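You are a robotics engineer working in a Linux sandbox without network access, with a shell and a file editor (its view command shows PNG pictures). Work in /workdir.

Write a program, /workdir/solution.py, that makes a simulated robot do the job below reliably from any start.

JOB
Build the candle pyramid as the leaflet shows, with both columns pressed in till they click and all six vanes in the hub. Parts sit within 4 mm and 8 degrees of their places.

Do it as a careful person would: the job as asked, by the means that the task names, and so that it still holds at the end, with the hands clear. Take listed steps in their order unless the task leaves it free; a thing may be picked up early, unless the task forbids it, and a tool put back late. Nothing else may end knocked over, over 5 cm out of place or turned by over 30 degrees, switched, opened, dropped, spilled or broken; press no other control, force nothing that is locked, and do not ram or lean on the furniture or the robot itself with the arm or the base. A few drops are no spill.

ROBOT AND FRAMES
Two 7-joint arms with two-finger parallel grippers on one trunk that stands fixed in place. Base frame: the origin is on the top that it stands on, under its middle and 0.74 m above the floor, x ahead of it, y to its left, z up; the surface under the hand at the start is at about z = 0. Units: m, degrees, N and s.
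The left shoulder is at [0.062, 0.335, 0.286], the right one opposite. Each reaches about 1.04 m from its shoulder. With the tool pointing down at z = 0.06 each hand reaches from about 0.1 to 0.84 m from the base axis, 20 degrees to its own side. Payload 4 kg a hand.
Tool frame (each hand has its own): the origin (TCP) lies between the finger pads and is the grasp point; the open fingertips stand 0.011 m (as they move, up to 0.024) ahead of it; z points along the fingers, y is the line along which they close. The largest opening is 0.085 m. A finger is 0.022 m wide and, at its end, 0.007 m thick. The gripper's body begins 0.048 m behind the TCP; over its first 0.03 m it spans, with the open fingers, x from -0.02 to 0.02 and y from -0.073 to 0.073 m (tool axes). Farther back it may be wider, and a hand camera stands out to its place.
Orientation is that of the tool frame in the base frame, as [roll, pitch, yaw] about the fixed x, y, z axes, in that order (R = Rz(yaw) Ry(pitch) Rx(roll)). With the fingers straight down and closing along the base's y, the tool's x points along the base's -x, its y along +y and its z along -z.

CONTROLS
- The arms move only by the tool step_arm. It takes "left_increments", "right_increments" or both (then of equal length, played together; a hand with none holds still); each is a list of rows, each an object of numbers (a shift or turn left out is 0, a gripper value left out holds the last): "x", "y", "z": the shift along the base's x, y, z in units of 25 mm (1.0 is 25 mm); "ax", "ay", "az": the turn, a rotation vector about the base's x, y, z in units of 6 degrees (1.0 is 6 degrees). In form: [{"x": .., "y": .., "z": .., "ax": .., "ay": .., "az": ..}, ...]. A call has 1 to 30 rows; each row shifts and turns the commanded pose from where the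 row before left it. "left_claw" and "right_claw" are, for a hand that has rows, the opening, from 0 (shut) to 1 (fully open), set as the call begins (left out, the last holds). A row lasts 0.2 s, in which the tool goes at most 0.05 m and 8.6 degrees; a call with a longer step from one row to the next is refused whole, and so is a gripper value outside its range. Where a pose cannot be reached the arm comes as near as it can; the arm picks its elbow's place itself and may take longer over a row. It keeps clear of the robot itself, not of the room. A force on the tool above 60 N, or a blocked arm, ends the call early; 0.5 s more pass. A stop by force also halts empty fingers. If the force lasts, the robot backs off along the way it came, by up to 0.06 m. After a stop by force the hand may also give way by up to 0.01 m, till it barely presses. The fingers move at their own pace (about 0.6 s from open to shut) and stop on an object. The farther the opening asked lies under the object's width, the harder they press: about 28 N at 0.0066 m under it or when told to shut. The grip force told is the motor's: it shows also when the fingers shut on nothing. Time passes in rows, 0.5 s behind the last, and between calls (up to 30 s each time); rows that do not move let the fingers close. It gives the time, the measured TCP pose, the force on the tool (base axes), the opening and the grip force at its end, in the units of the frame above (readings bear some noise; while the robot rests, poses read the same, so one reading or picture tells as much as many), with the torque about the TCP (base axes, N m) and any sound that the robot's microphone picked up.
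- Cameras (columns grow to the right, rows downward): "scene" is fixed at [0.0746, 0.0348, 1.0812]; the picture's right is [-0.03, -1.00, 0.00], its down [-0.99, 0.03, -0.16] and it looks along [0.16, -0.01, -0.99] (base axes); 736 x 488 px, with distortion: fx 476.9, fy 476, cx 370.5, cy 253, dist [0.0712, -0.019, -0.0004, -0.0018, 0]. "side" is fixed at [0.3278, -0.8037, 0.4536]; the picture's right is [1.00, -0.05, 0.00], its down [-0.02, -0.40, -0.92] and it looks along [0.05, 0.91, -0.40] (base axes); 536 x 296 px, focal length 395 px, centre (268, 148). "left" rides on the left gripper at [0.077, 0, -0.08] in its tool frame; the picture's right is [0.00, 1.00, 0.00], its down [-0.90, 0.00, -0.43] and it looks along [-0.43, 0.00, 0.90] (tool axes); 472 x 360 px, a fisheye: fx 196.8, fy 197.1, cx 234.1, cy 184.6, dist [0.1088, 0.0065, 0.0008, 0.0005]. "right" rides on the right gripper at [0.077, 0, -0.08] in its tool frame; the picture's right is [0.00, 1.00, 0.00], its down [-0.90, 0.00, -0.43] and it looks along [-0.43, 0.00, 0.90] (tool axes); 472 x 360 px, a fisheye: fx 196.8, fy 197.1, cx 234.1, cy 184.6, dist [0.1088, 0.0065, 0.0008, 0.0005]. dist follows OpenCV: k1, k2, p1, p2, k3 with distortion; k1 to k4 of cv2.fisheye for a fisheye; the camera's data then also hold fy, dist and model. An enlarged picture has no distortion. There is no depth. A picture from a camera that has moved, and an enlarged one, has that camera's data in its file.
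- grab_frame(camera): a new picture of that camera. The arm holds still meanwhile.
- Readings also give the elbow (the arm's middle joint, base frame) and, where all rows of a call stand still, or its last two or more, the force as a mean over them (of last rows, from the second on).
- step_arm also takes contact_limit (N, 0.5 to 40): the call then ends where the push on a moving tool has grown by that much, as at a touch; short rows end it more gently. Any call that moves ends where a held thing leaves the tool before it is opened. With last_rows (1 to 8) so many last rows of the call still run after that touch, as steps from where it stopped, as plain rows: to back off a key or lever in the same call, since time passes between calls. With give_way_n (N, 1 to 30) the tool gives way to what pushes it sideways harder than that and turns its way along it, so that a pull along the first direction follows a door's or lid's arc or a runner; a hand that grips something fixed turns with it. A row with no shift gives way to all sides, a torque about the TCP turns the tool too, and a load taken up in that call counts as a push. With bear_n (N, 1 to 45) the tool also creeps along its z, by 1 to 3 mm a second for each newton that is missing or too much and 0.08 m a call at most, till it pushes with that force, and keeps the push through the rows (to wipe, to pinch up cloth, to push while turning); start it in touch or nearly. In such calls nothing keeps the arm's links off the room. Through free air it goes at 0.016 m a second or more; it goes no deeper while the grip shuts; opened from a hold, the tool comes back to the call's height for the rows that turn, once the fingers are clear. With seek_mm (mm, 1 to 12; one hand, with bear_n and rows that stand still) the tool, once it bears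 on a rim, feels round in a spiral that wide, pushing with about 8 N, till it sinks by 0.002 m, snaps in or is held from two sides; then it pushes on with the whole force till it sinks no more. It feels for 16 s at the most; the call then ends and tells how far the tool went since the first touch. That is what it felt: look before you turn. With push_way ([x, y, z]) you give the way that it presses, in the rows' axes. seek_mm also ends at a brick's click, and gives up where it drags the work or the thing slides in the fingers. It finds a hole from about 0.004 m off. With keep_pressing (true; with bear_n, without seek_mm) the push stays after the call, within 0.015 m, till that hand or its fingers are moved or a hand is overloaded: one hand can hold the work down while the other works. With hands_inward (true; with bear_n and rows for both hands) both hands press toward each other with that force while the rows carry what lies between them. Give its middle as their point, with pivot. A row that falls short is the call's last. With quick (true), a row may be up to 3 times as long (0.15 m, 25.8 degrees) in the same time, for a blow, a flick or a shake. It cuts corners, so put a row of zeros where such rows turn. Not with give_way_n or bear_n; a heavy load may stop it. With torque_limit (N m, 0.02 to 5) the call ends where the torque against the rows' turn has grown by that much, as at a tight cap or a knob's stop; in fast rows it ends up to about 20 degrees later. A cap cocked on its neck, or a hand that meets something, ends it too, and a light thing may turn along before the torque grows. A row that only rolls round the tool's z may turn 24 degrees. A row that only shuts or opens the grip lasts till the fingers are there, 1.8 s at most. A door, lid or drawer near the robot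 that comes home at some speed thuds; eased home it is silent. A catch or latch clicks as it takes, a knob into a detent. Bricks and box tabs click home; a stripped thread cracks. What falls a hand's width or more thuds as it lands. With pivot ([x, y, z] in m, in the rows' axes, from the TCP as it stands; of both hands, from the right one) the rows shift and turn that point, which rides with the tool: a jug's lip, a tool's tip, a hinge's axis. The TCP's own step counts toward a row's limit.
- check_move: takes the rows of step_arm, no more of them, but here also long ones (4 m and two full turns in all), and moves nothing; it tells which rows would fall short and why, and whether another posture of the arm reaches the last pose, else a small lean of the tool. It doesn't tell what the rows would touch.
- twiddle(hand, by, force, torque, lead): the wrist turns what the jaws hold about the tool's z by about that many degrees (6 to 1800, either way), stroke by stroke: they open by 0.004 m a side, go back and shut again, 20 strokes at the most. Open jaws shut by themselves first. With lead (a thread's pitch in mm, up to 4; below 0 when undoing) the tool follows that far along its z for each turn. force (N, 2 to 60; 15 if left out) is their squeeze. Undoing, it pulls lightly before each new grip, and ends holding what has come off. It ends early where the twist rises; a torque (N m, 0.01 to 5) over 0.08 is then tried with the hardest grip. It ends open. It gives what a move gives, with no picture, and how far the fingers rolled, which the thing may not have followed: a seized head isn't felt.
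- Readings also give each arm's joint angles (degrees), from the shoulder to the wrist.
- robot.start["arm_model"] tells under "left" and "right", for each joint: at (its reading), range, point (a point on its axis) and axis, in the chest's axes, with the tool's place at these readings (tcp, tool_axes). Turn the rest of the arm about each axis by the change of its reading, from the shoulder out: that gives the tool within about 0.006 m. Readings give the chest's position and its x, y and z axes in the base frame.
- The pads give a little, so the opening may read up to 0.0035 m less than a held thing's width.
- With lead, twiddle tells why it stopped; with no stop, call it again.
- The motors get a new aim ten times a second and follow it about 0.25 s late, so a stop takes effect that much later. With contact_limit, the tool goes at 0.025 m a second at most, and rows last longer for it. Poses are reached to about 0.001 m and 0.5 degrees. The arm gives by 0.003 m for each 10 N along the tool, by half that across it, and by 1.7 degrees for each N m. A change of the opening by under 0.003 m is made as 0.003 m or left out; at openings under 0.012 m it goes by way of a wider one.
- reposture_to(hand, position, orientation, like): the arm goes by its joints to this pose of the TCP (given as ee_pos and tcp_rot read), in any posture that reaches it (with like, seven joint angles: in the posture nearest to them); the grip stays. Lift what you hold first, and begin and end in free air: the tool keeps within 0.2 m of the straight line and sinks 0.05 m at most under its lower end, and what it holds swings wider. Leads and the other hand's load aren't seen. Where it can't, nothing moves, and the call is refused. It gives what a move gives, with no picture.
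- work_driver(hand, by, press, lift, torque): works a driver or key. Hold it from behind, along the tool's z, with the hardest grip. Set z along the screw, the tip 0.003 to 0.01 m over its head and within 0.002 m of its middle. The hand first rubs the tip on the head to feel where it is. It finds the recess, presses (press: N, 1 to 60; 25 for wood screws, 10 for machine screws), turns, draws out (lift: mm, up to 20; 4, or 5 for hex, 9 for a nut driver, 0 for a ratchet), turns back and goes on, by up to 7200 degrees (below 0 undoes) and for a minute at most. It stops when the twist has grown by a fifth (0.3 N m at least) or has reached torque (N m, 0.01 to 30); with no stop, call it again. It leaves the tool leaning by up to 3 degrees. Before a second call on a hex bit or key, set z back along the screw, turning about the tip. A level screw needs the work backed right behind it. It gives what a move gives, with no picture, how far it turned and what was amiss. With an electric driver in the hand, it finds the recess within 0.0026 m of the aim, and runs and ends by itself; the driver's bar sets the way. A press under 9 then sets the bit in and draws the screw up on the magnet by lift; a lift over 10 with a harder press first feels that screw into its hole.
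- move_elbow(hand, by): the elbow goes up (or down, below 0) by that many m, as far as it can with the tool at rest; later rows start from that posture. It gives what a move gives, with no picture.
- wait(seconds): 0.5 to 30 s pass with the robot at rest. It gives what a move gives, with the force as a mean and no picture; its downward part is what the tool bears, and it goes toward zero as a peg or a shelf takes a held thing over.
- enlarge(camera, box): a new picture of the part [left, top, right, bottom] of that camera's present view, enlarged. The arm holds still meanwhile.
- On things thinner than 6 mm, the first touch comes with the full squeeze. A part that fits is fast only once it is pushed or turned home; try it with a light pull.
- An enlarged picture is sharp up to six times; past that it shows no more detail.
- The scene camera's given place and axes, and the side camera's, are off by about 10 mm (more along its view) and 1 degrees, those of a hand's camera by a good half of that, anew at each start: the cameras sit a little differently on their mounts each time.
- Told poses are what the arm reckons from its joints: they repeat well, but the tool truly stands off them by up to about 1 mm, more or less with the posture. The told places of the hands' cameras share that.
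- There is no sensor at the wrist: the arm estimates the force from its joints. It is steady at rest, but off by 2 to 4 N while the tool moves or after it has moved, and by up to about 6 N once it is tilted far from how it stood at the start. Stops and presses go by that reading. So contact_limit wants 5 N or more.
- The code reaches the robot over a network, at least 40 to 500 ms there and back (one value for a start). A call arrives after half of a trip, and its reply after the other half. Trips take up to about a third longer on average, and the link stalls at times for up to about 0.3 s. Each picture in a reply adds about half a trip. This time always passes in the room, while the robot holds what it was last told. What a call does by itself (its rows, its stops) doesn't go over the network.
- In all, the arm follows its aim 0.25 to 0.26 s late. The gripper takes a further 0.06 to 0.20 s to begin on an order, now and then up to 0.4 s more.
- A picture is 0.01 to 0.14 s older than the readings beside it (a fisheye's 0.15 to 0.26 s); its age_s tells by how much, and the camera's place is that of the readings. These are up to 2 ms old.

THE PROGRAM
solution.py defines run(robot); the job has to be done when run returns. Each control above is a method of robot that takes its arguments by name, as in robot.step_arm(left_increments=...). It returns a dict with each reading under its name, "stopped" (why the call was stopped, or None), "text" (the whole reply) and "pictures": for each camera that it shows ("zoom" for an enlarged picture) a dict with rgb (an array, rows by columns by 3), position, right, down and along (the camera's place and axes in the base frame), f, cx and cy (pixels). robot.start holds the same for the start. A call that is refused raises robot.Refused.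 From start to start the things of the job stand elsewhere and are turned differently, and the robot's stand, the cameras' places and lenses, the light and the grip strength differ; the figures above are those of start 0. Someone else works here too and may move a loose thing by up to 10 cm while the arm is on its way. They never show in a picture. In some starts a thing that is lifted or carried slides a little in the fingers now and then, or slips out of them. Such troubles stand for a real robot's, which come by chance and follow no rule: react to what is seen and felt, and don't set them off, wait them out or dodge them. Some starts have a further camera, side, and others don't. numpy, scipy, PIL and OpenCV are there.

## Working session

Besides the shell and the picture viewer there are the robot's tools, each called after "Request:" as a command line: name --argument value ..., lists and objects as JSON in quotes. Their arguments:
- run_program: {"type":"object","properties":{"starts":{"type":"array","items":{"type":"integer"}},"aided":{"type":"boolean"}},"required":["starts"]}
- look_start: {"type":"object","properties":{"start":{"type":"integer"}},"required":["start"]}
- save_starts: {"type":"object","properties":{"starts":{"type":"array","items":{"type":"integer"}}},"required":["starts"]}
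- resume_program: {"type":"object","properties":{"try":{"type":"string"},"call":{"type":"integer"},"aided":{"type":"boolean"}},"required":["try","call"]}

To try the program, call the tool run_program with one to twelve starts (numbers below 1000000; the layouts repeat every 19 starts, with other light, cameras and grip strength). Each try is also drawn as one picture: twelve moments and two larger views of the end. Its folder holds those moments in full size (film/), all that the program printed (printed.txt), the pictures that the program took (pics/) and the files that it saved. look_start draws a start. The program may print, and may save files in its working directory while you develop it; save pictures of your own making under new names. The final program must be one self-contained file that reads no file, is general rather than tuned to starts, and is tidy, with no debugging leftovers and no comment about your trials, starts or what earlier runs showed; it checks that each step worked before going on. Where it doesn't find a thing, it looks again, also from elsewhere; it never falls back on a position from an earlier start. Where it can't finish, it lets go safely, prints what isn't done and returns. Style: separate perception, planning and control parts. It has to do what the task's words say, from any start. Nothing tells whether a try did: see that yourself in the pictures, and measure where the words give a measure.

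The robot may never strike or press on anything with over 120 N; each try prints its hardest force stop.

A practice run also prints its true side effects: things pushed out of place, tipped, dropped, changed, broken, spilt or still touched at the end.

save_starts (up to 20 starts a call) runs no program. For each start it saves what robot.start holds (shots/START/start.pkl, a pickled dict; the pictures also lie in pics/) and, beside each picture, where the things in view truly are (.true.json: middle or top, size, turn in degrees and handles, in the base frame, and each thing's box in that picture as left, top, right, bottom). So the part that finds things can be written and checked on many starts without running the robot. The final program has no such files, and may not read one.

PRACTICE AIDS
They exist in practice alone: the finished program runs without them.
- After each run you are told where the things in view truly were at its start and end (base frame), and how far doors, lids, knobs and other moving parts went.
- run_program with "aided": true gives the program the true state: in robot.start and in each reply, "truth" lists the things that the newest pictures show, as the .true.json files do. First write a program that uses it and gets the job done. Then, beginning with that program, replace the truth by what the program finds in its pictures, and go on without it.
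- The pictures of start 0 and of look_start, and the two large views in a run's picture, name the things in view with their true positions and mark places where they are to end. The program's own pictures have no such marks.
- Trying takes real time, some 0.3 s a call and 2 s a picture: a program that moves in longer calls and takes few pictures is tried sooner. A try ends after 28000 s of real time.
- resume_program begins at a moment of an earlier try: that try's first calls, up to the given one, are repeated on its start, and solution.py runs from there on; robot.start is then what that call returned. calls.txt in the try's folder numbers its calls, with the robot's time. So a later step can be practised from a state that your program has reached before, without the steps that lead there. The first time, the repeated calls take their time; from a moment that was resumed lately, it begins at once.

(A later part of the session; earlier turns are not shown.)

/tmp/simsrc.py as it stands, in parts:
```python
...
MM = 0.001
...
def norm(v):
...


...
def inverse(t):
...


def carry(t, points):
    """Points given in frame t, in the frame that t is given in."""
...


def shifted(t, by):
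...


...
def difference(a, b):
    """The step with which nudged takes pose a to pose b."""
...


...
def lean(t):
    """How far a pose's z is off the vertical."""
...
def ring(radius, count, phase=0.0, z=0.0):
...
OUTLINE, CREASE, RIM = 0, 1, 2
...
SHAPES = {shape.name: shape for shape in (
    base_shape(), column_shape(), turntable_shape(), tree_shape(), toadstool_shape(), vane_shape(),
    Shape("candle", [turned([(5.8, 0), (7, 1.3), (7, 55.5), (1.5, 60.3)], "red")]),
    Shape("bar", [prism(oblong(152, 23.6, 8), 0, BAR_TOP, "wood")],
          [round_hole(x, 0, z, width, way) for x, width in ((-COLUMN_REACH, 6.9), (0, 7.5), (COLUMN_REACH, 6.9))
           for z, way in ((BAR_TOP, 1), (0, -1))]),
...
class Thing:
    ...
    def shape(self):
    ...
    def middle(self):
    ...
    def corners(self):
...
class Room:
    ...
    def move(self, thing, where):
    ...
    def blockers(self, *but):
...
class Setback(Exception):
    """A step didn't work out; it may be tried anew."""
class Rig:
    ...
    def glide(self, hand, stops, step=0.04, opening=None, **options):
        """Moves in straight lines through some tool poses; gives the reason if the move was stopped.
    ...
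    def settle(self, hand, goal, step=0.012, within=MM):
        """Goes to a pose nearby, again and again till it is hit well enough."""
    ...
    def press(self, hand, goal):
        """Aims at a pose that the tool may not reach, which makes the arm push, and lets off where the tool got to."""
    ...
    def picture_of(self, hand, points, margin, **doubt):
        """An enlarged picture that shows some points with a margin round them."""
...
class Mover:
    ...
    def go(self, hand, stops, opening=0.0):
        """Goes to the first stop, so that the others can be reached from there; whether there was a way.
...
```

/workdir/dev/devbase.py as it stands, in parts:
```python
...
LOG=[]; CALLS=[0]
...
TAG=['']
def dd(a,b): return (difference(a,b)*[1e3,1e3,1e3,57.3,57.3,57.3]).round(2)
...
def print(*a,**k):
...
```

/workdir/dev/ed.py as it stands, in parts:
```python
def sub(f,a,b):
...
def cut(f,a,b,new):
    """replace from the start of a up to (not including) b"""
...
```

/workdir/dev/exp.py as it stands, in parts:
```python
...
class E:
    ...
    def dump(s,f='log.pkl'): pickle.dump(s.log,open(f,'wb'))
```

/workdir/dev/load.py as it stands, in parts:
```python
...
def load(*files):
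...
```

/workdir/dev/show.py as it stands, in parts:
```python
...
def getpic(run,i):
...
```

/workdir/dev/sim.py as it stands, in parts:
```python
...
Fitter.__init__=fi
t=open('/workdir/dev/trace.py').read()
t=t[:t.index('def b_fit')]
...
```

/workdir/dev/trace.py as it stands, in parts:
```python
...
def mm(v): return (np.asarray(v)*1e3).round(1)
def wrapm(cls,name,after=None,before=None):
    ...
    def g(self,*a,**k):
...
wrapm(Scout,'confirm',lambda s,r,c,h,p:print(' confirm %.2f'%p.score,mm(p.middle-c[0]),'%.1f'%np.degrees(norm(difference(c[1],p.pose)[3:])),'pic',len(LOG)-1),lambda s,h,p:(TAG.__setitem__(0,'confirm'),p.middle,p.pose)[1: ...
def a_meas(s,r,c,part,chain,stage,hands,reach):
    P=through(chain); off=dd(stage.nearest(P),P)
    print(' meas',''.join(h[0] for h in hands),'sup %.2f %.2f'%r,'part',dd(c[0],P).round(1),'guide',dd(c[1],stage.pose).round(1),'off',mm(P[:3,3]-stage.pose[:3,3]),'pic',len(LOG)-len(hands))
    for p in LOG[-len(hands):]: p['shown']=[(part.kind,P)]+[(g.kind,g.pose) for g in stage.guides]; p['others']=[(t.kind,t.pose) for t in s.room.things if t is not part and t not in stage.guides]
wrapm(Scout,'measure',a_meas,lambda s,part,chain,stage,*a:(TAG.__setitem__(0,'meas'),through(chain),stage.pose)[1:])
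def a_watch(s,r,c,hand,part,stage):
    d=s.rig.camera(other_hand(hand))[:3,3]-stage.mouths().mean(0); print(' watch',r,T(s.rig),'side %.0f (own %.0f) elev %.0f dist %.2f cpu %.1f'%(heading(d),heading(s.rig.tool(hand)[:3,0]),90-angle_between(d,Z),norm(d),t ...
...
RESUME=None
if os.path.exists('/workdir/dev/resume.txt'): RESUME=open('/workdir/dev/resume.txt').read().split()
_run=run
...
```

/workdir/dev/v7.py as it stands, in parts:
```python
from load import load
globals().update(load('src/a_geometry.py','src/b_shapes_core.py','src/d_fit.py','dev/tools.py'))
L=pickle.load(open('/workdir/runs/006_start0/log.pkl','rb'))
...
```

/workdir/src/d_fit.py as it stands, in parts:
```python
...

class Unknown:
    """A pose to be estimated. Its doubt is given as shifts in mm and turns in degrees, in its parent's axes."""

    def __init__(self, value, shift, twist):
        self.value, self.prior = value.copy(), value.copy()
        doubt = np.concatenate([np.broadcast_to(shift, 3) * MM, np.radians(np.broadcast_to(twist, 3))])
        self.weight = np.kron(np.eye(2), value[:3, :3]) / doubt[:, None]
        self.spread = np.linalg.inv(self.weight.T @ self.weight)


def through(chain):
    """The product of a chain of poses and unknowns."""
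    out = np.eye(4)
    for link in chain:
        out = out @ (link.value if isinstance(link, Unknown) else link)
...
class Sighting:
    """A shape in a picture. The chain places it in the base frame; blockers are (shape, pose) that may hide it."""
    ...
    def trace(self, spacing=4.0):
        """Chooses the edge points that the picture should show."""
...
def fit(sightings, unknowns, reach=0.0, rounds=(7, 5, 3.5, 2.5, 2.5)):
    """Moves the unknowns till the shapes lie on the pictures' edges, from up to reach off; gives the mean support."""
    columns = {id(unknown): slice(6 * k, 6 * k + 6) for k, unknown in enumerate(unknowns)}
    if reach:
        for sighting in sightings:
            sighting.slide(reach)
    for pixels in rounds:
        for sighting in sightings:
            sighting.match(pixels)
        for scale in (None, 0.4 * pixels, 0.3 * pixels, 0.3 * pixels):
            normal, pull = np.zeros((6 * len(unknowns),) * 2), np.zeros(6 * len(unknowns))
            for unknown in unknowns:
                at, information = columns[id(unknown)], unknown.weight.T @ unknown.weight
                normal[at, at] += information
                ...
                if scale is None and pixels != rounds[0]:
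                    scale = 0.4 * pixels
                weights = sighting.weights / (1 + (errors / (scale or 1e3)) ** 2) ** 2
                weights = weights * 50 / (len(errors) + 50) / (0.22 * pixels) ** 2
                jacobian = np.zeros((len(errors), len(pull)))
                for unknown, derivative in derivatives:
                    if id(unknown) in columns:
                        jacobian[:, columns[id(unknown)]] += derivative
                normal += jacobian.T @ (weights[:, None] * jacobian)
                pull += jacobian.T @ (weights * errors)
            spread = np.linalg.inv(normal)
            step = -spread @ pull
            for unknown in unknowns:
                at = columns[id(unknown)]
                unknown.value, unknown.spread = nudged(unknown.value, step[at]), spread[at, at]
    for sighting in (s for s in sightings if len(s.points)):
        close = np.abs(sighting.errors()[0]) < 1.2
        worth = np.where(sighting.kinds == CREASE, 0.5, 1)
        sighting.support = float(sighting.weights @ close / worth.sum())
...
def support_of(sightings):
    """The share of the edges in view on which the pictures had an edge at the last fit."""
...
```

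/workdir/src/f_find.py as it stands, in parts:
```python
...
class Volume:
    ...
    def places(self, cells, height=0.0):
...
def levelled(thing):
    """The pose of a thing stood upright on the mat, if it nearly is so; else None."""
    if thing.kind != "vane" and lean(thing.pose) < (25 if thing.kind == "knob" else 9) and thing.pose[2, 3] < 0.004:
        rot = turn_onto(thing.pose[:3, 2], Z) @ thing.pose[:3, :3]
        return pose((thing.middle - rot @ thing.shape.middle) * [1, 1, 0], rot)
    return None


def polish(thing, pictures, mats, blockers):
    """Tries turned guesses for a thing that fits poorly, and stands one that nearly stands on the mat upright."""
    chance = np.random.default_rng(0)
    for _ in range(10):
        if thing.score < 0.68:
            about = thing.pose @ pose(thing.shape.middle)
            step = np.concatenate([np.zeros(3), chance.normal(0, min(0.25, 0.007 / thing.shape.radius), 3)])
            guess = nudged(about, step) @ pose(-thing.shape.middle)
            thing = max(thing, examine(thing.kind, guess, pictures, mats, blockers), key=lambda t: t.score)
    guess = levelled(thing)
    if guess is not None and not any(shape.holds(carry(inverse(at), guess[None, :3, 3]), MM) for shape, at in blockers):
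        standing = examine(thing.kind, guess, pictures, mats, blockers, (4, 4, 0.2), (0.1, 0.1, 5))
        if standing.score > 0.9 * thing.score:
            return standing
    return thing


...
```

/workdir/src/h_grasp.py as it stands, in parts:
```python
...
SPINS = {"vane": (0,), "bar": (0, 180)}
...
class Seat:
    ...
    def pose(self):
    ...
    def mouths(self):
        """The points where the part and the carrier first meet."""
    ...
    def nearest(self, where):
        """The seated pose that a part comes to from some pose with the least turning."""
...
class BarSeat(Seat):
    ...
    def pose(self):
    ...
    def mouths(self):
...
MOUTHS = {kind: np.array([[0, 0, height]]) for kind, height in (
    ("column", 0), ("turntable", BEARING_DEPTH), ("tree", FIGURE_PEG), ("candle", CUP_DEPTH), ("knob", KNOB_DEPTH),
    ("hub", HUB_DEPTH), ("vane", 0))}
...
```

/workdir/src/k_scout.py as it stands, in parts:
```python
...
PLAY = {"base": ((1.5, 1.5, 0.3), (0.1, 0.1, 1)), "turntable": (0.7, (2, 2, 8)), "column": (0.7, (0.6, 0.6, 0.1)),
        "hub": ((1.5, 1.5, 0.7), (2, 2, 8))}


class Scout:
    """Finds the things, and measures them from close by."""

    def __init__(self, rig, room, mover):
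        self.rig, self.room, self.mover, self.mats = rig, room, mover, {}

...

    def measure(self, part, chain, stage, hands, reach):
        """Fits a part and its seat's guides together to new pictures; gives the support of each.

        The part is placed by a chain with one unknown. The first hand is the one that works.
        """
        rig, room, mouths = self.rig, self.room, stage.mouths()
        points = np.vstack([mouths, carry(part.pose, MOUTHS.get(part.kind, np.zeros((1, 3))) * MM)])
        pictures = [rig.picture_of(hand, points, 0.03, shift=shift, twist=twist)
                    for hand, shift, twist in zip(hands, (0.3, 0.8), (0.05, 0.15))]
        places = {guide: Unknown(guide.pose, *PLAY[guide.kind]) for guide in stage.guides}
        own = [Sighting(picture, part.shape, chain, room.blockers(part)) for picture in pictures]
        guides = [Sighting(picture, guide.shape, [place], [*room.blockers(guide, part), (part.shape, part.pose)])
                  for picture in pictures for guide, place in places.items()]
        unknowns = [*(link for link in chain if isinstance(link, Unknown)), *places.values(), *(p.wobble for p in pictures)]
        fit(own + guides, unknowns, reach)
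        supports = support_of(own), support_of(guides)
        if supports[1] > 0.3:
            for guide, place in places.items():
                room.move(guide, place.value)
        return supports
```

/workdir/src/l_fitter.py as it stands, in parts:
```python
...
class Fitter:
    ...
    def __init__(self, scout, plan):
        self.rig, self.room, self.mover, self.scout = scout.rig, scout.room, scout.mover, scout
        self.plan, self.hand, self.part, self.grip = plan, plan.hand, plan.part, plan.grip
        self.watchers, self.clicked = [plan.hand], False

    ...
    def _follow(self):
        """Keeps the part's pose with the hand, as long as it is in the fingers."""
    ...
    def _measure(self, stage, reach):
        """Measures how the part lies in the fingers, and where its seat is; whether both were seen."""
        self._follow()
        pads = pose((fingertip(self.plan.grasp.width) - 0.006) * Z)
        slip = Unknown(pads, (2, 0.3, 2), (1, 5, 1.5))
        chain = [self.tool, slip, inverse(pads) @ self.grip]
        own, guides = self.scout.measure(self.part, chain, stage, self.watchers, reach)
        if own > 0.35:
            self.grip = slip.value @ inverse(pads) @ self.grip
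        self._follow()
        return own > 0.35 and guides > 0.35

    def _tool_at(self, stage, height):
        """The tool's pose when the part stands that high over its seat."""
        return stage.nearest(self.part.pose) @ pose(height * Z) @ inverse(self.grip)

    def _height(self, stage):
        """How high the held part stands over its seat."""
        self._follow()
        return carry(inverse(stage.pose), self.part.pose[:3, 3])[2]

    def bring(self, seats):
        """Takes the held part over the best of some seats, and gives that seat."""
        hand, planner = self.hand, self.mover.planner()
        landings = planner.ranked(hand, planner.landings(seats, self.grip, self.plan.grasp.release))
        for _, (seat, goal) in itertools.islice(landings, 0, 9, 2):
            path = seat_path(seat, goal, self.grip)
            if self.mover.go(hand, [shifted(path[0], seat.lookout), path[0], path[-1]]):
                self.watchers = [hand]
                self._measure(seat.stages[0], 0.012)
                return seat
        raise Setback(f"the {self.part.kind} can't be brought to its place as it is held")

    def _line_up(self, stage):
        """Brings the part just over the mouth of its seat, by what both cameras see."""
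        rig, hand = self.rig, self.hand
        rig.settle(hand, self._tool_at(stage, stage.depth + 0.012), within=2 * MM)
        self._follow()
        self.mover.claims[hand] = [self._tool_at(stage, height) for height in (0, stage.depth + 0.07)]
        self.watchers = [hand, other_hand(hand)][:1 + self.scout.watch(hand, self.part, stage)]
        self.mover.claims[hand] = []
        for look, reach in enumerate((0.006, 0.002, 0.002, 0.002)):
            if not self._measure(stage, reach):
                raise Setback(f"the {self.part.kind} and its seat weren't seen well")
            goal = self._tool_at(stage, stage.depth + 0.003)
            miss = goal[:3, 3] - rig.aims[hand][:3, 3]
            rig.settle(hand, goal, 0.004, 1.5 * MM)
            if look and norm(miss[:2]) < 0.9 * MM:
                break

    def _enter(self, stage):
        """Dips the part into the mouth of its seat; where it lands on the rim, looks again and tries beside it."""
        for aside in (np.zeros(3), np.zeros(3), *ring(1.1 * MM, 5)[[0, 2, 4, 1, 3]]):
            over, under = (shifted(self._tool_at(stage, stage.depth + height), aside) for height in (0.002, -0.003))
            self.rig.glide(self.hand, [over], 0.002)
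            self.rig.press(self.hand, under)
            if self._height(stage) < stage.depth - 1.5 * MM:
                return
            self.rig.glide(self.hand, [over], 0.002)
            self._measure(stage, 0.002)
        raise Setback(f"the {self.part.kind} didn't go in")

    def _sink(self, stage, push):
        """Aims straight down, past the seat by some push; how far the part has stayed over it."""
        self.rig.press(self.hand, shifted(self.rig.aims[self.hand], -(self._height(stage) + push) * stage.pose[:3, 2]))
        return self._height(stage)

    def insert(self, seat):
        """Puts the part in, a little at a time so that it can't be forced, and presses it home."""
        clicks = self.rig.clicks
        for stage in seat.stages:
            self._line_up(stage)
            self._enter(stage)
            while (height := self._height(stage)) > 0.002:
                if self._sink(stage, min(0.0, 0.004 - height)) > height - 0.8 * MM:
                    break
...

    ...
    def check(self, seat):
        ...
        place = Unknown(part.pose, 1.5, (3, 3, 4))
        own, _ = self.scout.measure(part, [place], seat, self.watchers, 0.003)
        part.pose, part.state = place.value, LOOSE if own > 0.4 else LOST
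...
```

View /workdir/view/a.png

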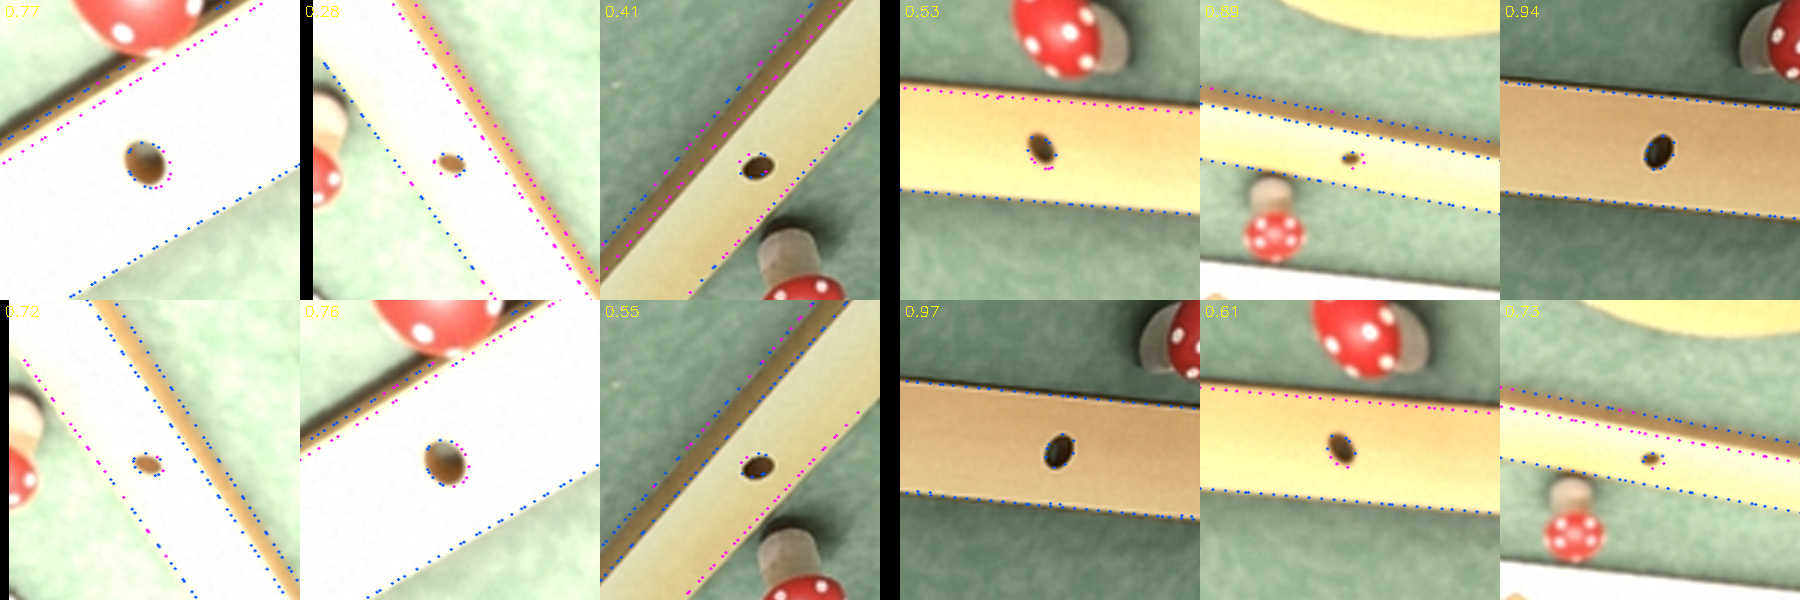

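```bash
cd /workdir && cat > /tmp/e.py <<'EOF'
import sys; sys.path.insert(0,'/workdir/dev')
from ed import *
f='src/d_fit.py'
sub(f,'''        self.spread = np.linalg.inv(self.weight.T @ self.weight)
''','''        self.spread = np.linalg.inv(self.weight.T @ self.weight)

    def keep(self):
        """Makes what the last fit found the prior of the next one, with a little doubt added."""
        doubt = np.repeat([0.15 * MM, math.radians(0.03)], 3)
        self.prior, self.weight = self.value, np.linalg.cholesky(np.linalg.inv(self.spread + np.diag(doubt ** 2))).T
''')
sub(f,'''                normal += jacobian.T @ (weights[:, None] * jacobian)
                pull += jacobian.T @ (weights * errors)
''','''                outline = weights * (sighting.kinds == OUTLINE)
                swell, firmness = jacobian.T @ outline, outline.sum() + 1 / GLARE ** 2
                normal += jacobian.T @ (weights[:, None] * jacobian) - np.outer(swell, swell) / firmness
                pull += jacobian.T @ (weights * errors) - swell * (outline @ errors) / firmness
''')
sub(f,'''    """Moves the unknowns till the shapes lie on the pictures' edges, from up to reach off; gives the mean support."""
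''','''    """Moves the unknowns till the shapes lie on the pictures' edges, from up to reach off; gives the mean support.

    Glare may swell or shrink a whole outline by about GLARE pixels, which says nothing about how far off it is.
    """
''')
sub(f,'''class Unknown:''','''GLARE = 0.8


class Unknown:''')
f='src/f_find.py'
sub(f,'''    if thing.kind != "vane" and lean(thing.pose) < (25 if thing.kind == "knob" else 9) and thing.pose[2, 3] < 0.004:
''','''    lift = thing.middle[2] - thing.shape.middle[2]
    if thing.kind != "vane" and lean(thing.pose) < (25 if thing.kind == "knob" else 9) and lift < 2.5 * MM:
''')
sub(f,'''        if standing.score > 0.9 * thing.score:
            return standing
    return thing
''','''        if standing.score > 0.6 * thing.score:
            return replace(standing, score=max(standing.score, thing.score))
    lowest = thing.corners[:, 2].min()
    return replace(thing, pose=shifted(thing.pose, -lowest * Z)) if abs(lowest) < 2.5 * MM else thing
''')
f='src/k_scout.py'
cut(f,'    def measure(',None,'''    def measure(self, part, chain, mouths, places, hands, reach):
        """Fits a part and its seat's guides together to new pictures of some mouths; gives the support of each.

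        The part is placed by a chain with one unknown, and each guide by its unknown among the places.
        The first hand is the one that works.
        """
        rig, room = self.rig, self.room
        points = np.vstack([mouths, carry(part.pose, MOUTHS.get(part.kind, np.zeros((1, 3))) * MM)])
        pictures = [rig.picture_of(hand, points, 0.03, shift=shift, twist=twist)
                    for hand, shift, twist in zip(hands, (0.3, 0.8), (0.05, 0.15))]
        own = [Sighting(picture, part.shape, chain, room.blockers(part)) for picture in pictures]
        guides = [Sighting(picture, guide.shape, [place], [*room.blockers(guide, part), (part.shape, part.pose)])
                  for picture in pictures for guide, place in places.items()]
        unknowns = [*(link for link in chain if isinstance(link, Unknown)), *places.values(), *(p.wobble for p in pictures)]
        fit(own + guides, unknowns, reach)
        for guide, place in places.items():
            if support_of(guides) > SEEN:
                place.keep()
                room.move(guide, place.value)
            place.value = place.prior
        return support_of(own), support_of(guides)
''')
sub(f,'''        "hub": ((1.5, 1.5, 0.7), (2, 2, 8))}
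''','''        "hub": ((1.5, 1.5, 0.7), (2, 2, 8))}
SEEN = 0.38


def places_of(guides):
    """Unknown poses for some things of the pyramid, as doubtful as their play makes them."""
    return {guide: Unknown(guide.pose, *PLAY[guide.kind]) for guide in guides}
''')
f='src/l_fitter.py'
sub(f,'self.watchers, self.clicked = [plan.hand], False','self.watchers, self.places, self.clicked = [plan.hand], {}, False')
cut(f,'        slip = Unknown(pads','    def _tool_at','''        slip = Unknown(pads, (2, 0.3, 2), (3 if self.part.kind in SPINS else 1, 5, 1.5))
        chain = [self.tool, slip, inverse(pads) @ self.grip]
        own, guides = self.scout.measure(self.part, chain, stage.mouths(), self.places, self.watchers, reach)
        if own > SEEN:
            self.grip = slip.value @ inverse(pads) @ self.grip
        self._follow()
        return min(own, guides) > SEEN

''')
sub(f,'''            if self.mover.go(hand, [shifted(path[0], seat.lookout), path[0], path[-1]]):
                self.watchers = [hand]
''','''            if self.mover.go(hand, [shifted(path[0], seat.lookout), path[0], path[-1]]):
                self.watchers, self.places = [hand], places_of(seat.guides)
''')
sub(f,'''        self.mover.claims[hand] = [self._tool_at(stage, height) for height in (0, stage.depth + 0.07)]
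''','''        self.mover.claims[hand] = [self._tool_at(stage, 0), self._lookout(stage)]
''')
sub(f,'''    def _height(self''','''    def _lookout(self, stage):
        return shifted(self._tool_at(stage, stage.depth + 0.07), stage.lookout)

    def _height(self''')
cut(f,'    def _enter(','    def _sink(','''    def _enter(self, stage):
        """Dips the part into the mouth of its seat; where it lands on the rim, looks anew and then tries beside it."""
        rig, hand = self.rig, self.hand
        for aside in (np.zeros(3), np.zeros(3), *ring(1.2 * MM, 5)[[0, 2, 4, 1, 3]]):
            self._line_up(stage)
            over, under = (shifted(self._tool_at(stage, stage.depth + height), aside) for height in (0.002, -0.003))
            rig.glide(hand, [over], 0.002)
            rig.press(hand, under)
            if self._height(stage) < stage.depth - 1.5 * MM:
                return
            rig.glide(hand, [shifted(over, 0.01 * Z)], 0.004)
            self.places = places_of(stage.guides)
            if not stage.firm:
                rig.settle(hand, self._lookout(stage), within=2 * MM)
                self._measure(stage, 0.008)
        raise Setback(f"the {self.part.kind} didn't go in")

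''')
sub(f,'''            self._line_up(stage)
            self._enter(stage)
''','''            self._enter(stage)
''')
sub(f,'self.scout.measure(part, [place], seat, self.watchers, 0.003)','self.scout.measure(part, [place], seat.mouths(), places_of(seat.guides), self.watchers, 0.003)')
f='dev/trace.py'
cut(f,'def a_meas(','def a_watch','''def a_meas(s,r,c,part,chain,mouths,places,hands,reach):
    P=through(chain); stage=STAGE[0]
    print(' meas',''.join(h[0] for h in hands),'sup %.2f %.2f'%r,'part',dd(c[0],P).round(1),'guide',dd(c[1],stage.pose).round(1),'off',mm(P[:3,3]-stage.pose[:3,3]),'%.1f'%np.degrees(norm(difference(stage.nearest(P),P)[3:])),'pic',len(LOG)-len(hands))
    for p in LOG[-len(hands):]: p['shown']=[(part.kind,P)]+[(g.kind,g.pose) for g in stage.guides]; p['others']=[(t.kind,t.pose) for t in s.room.things if t is not part and t not in stage.guides]; p['before']=c[0]
wrapm(Scout,'measure',a_meas,lambda s,part,chain,*a:(TAG.__setitem__(0,'meas'),through(chain),STAGE[0].pose)[1:])
STAGE=[None]
for n in('_measure','check'): wrapm(Fitter,n,None,lambda s,st,*a:STAGE.__setitem__(0,st))
''')
EOF
python3 /tmp/e.py; cd dev; cat > d3.py <<'EOF'
from show import *
import lg
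for G in (0.01,0.8):
  lg.fit.__globals__['GLARE']=G
  t=dict(getpic('013_start0',3).rec['shown'])['turntable']; u=Unknown(t,*PLAY['turntable']); t0=carry(t,.19*Z)
  for i in (5,7,9,11,13,15):
    P=getpic('013_start0',i); sh=dict(P.rec['shown']); P.chain[0]=Unknown(np.eye(4),.3,.05)
    fit([Sighting(P,SHAPES['turntable'],[u],[(SHAPES['bar'],sh['bar'])])],[u],.002); print(G,i,(carry(u.value,.19*Z)-t0)*1e3); u=Unknown(u.value,*PLAY['turntable'])
EOF
python3 d3.py; cd ..; python3 dev/build.py devbase.py trace.py; python3 - <<'EOF'
import pickle,numpy as np
f='/workdir/runs/012_start0/st/479.pkl'; S=pickle.load(open(f,'rb'))
T=S['kit'][5][0]; a=np.arctan2(T[1,0],T[0,0]); T[:3,:3]=[[np.cos(a),-np.sin(a),0],[np.sin(a),np.cos(a),0],[0,0,1]]; T[:3,3]=[.48425,.0081,0]
pickle.dump(S,open(f,'wb'))
EOF
```

```text
0.01 5 [ 1.613 -4.373 -0.024]
0.01 7 [ 0.874 -2.761 -0.001]
0.01 9 [ 1.085 -3.365 -0.008]
0.01 11 [ 1.364 -3.43  -0.01 ]
0.01 13 [-0.148 -1.994  0.005]
0.01 15 [ 2.725 -5.822 -0.064]
0.8 5 [ 0.374 -2.251  0.002]
0.8 7 [ 0.691 -2.472  0.   ]
0.8 9 [ 1.399 -3.906 -0.017]
0.8 11 [ 1.663 -3.925 -0.019]
0.8 13 [ 0.972 -4.082 -0.018]
0.8 15 [ 1.922 -4.401 -0.031]
2447 lines
```

Request:
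resume_program --try "012_start0" --call 479

```text
start 0: the program ran to its end; ended at 1019 s after 144 calls; force stops 0; side effects: pyramid knob1 is still touched; picture: runs/014_start0/film.png
truly, at the start (base frame, m): round pyramid base middle [0.332, 0.002, 0.015], turned -89.0 degrees; red column knob middle [0.159, -0.2, 0.009], turned 133.0 degrees; red column knob middle [0.101, -0.243, 0.009], turned 70.0 degrees; white turntable middle [0.57, -0.209, 0.095], turned -176.0 degrees; small toadstool middle [0.509, -0.014, 0.018], turned -162.0 degrees; small fir tree middle [0.218, -0.131, 0.027], turned -27.0 degrees; small fir tree middle [0.204, -0.3, 0.027], turned -117.0 degrees; red candle middle [0.379, -0.257, 0.034], turned -91.0 degrees; red candle middle [0.378, -0.312, 0.034], turned -91.0 degrees; red candle middle [0.439, -0.258, 0.034], turned -91.0 degrees; red candle middle [0.438, -0.313, 0.034], turned -91.0 degrees; cross bar middle [0.484, 0.008, 0.005], turned -94.0 degrees; red vane hub middle [0.135, -0.126, 0.011], turned 92.0 degrees; wooden vane middle [0.423, 0.416, 0.006], turned 151.0 degrees; wooden vane middle [0.16, 0.268, 0.006], turned 5.0 degrees; wooden vane middle [0.201, 0.16, 0.007], turned -102.0 degrees
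truly, at the end (base frame, m): round pyramid base middle [0.332, 0.003, 0.015], turned -89.0 degrees; red column knob middle [0.33, 0.068, 0.163], turned 129.0 degrees; red column knob middle [0.1, -0.242, 0.038], turned 70.0 degrees; white turntable middle [0.332, 0.003, 0.099], turned -147.0 degrees; small toadstool middle [0.321, -0.019, 0.044], turned 164.0 degrees; small fir tree middle [0.357, 0.004, 0.053], turned -5.0 degrees; small fir tree middle [0.319, 0.024, 0.053], turned -32.0 degrees; red candle middle [0.279, -0.043, 0.047], turned -161.0 degrees; red candle middle [0.384, 0.049, 0.046], turned -61.0 degrees; red candle middle [0.278, 0.047, 0.046], turned 23.0 degrees; red candle middle [0.387, -0.041, 0.048], turned -65.0 degrees; cross bar middle [0.332, 0.004, 0.146], turned -89.0 degrees; red vane hub middle [0.135, -0.126, 0.011], turned 92.0 degrees; wooden vane middle [0.423, 0.416, 0.006], turned 151.0 degrees; wooden vane middle [0.16, 0.268, 0.006], turned 5.0 degrees; wooden vane middle [0.201, 0.16, 0.007], turned -102.0 degrees
```

```bash
cd /workdir; cut -c1-200 runs/014_start0/dev.txt | grep -v '^  File\|^    '
```

```text
PLAN t771 c479 bar [484.2   8.1   5. ] lean 0 left BarSeat cost 0/68 tilt 0 side -94 cpu 1
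 park right True t776 c480
 confirm 1.00 [-0.7  0.1  0. ] 0.1 pic 0
 picked t793 c488 opening 24.0
 meas l sup 0.44 0.95 part [-0.4  0.1  0.2 -0.4  0.2 -0.1] guide [ 0.2 -0.5  0.1  0.   0.  -0.3] off [33.3  2.3 82.7] 0.3 pic 1
 watch True t808 c494 side -61 (own -89) elev 15 dist 0.28 cpu 1.4
 meas lr sup 0.75 0.89 part [-0.2  0.2  0.4  1.2 -0.3  0. ] guide [-0.1 -0.1 -0.5  0.   0.   0. ] off [ 0.1 -0.3 25. ] 1.1 pic 2
 meas lr sup 0.74 0.81 part [ 0.1  0.   0.1  0.2 -0.  -0. ] guide [ 0.  -0.1  0.   0.   0.   0.1] off [ 0.5 -0.3 15.2] 0.5 pic 4
  press t816 c502 asked -4.5 got [ 0.  -0.2 -4.6] F [-0.9  2.4  0.7]
 entered t816 c502 off [0.1 0.2 8.9]
  press t818 c503 asked -3.9 got [ 0.1 -0.1 -3.7] F [-1.2  2.5  0. ]
  press t821 c505 asked -4.2 got [ 0.1 -0.2 -3.4] F [-1.4  2.6  0.4]
 watch True t826 c507 side -61 (own -89) elev 15 dist 0.28 cpu 2.8
 meas lr sup 0.80 0.77 part [ 0.3  0.1 -0.7  0.  -0.   0. ] guide [-1.7 -0.8  0.9  0.   0.  -0.8] off [ 0.8 -1.1 30.8] 0.7 pic 6
 meas lr sup 0.73 0.76 part [-0.  -0.2  0.   0.   0.1  0. ] guide [0.1 0.1 0.  0.  0.  0.1] off [-0.1 -0.2 23.2] 0.1 pic 8
  press t835 c516 asked -4.8 got [-0.3 -0.6 -1.2] F [-1.4  1.3  1. ]
 watch True t842 c519 side -61 (own -90) elev 15 dist 0.28 cpu 2.9
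 meas lr sup 0.79 0.81 part [-0.1  0.1  0.1  0.1  0.5  0. ] guide [-0.4 -0.2  0.3  0.   0.   0. ] off [ 0.2 -0.3 31.7] 0.6 pic 10
 meas lr sup 0.82 0.81 part [-0.2  0.1  0.1 -0.  -0.  -0. ] guide [-0.  -0.1  0.   0.   0.   0.1] off [ 0.5  0.3 23.8] 0.0 pic 12
  press t851 c528 asked -4.5 got [-0.3 -0.6 -1. ] F [-0.6  1.   1.7]
 watch True t858 c531 side -61 (own -90) elev 15 dist 0.28 cpu 3.0
 meas lr sup 0.83 0.82 part [ 0.2 -0.   0.1 -0.1  0.2  0. ] guide [-0.  -0.   0.   0.   0.   0.1] off [-0.2  0.2 32. ] 0.3 pic 14
 meas lr sup 0.83 0.84 part [-0. -0.  0. -0.  0. -0.] guide [ 0.  -0.   0.   0.   0.   0.1] off [-0.  -0.3 23.4] 0.3 pic 16
  press t867 c540 asked -4.6 got [ 0.4 -0.5 -1.2] F [-1.8  1.9  1.1]
 watch True t874 c543 side -61 (own -90) elev 15 dist 0.28 cpu 3.1
 meas lr sup 0.81 0.79 part [-0.   0.1  0.1  0.3 -0.4  0. ] guide [0.  0.2 0.1 0.  0.  0.1] off [ 0.1  0.  32.4] 0.6 pic 18
 meas lr sup 0.81 0.81 part [ 0.  -0.  -0.1 -0.2 -0.   0. ] guide [0.1 0.  0.  0.  0.  0.1] off [-0.1  0.4 23.1] 0.3 pic 20
  press t883 c552 asked -5.1 got [ 0.2  0.  -1.4] F [-1.1  1.8  0.5]
 watch True t891 c555 side -60 (own -89) elev 15 dist 0.28 cpu 3.4
 meas lr sup 0.81 0.82 part [ 0.2 -0.  -0.  -0.   0.   0. ] guide [0.2 0.2 0.  0.  0.  0.2] off [ 0.1 -0.1 31.5] 0.1 pic 22
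 meas lr sup 0.78 0.84 part [ 0.1 -0.   0.  -0.   0.  -0. ] guide [-0.   0.1  0.1  0.   0.   0.1] off [-0.8 -0.2 22.9] 0.2 pic 24
  press t898 c563 asked -5.3 got [ 0.1 -0.2 -5. ] F [-0.6  0.3 -0.4]
 entered t898 c563 off [ 0.5 -1.2 17.3]
  press t900 c564 asked -4.3 got [ 0.3  0.  -4. ] F [-0.9  0.8  0. ]
  press t902 c565 asked -4.3 got [-0.2  0.1 -4.6] F [-1.6  0.7  0. ]
  press t904 c566 asked -3.7 got [-0.3  0.3 -3.4] F [-1.6  0.4 -0.3]
  press t906 c567 asked -4.3 got [ 0.1 -0.3 -4.4] F [-1.7  0.8  0.1]
  press t909 c569 asked -3.8 got [0.1 0.2 0. ] F [-1.7  0.3 -0.2]
 inserted t909 c569 clicked False off [ 0.5 -1.   0.9] F [-1.7  0.3 -0.2]
 meas lr sup 0.83 0.84 part [-0.5  0.  -0.2  1.3 -0.2 -0.3] guide [ 0.  -0.3  0.2  0.   0.  -0.1] off [ 0.8 -1.4  0.4] 1.4 pic 26

PLAN t912 c573 knob [ 158.9 -200.5    8.4] lean 0 left Seat cost 32/104 tilt 30 side -113 cpu 32
 confirm 0.99 [-0.5  0.2  0. ] 0.3 pic 28
 picked t937 c581 opening 17.5
 meas l sup 0.92 0.00 part [-0.1  0.4  0.5  0.3  0.1  0.4] guide [0. 0. 0. 0. 0. 0.] off [-0.3  0.2 80.4] 0.1 pic 29
 watch True t948 c585 side -61 (own -118) elev 15 dist 0.23 cpu 1.1
 meas lr sup 0.95 0.80 part [-0.1  0.1  0.8  0.6  0.   0.3] guide [-0.  -0.4 -0.2  0.1 -0.  -0. ] off [ 0.1  0.3 22.8] 0.6 pic 30
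 meas lr sup 0.98 0.86 part [-0.   0.  -0.1 -0.   0.1  0.3] guide [-0.   0.1  0.   0.  -0.  -0. ] off [-0.  -0.3 12.2] 0.3 pic 32
  press t957 c594 asked -5.3 got [ 0.2 -0.1 -4. ] F [-2.1  1.5  0.1]
 entered t957 c594 off [-0.   0.2  8.3]
  press t960 c596 asked -4.0 got [ 0.1 -0.1 -1.9] F [-1.8  1.4 -0.4]
  press t963 c598 asked -4.0 got [-0.1 -0.1 -1.1] F [-1.   1.5 -0.4]
  press t966 c600 asked -4.0 got [-0.1  0.  -1. ] F [-0.5  1.8  2.4]
  press t970 c602 asked -4.0 got [0. 0. 0.] F [-1.   1.7  2.8]
  press t973 c604 asked -5.0 got [ 0.2  0.  -0.3] F [-1.6  1.8  2.6]
 inserted t973 c604 clicked False off [ 0.1 -0.   4. ] F [-1.6  1.8  2.6]
 meas lr sup 0.98 0.69 part [ 0.3  0.2 -0.7  0.3  0.1 -0. ] guide [ 0.2  0.9  0.6 -0.3  0.1  0. ] off [ 0.4 -0.7  2.8] 0.6 pic 34

PLAN t977 c608 knob [ 100.9 -243.9    8.4] lean 0 left Seat cost 32/127 tilt 30 side -115 cpu 38
 park right True t987 c609
 park left True t991 c610
 confirm 0.98 [-0.5  0.5  0. ] 0.3 pic 36
 picked t1006 c618 opening 18.7
 park right True t1008 c619
 park left False t1008 c619
 park right True t1011 c620
 park left False t1011 c620
 park right True t1014 c621
 park left False t1014 c621
 park right True t1016 c622
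 park left False t1016 c622
 park right True t1019 c623
 park left False t1019 c623
Traceback (most recent call last):
<run_path>.Setback: the knob can't be brought to its place as it is held

END real 365 cpu 49 calls 623
```

```bash
cd /workdir/dev && python3 show.py 014_start0 1 24 25 27 33 35
```

```text
(no output)
```

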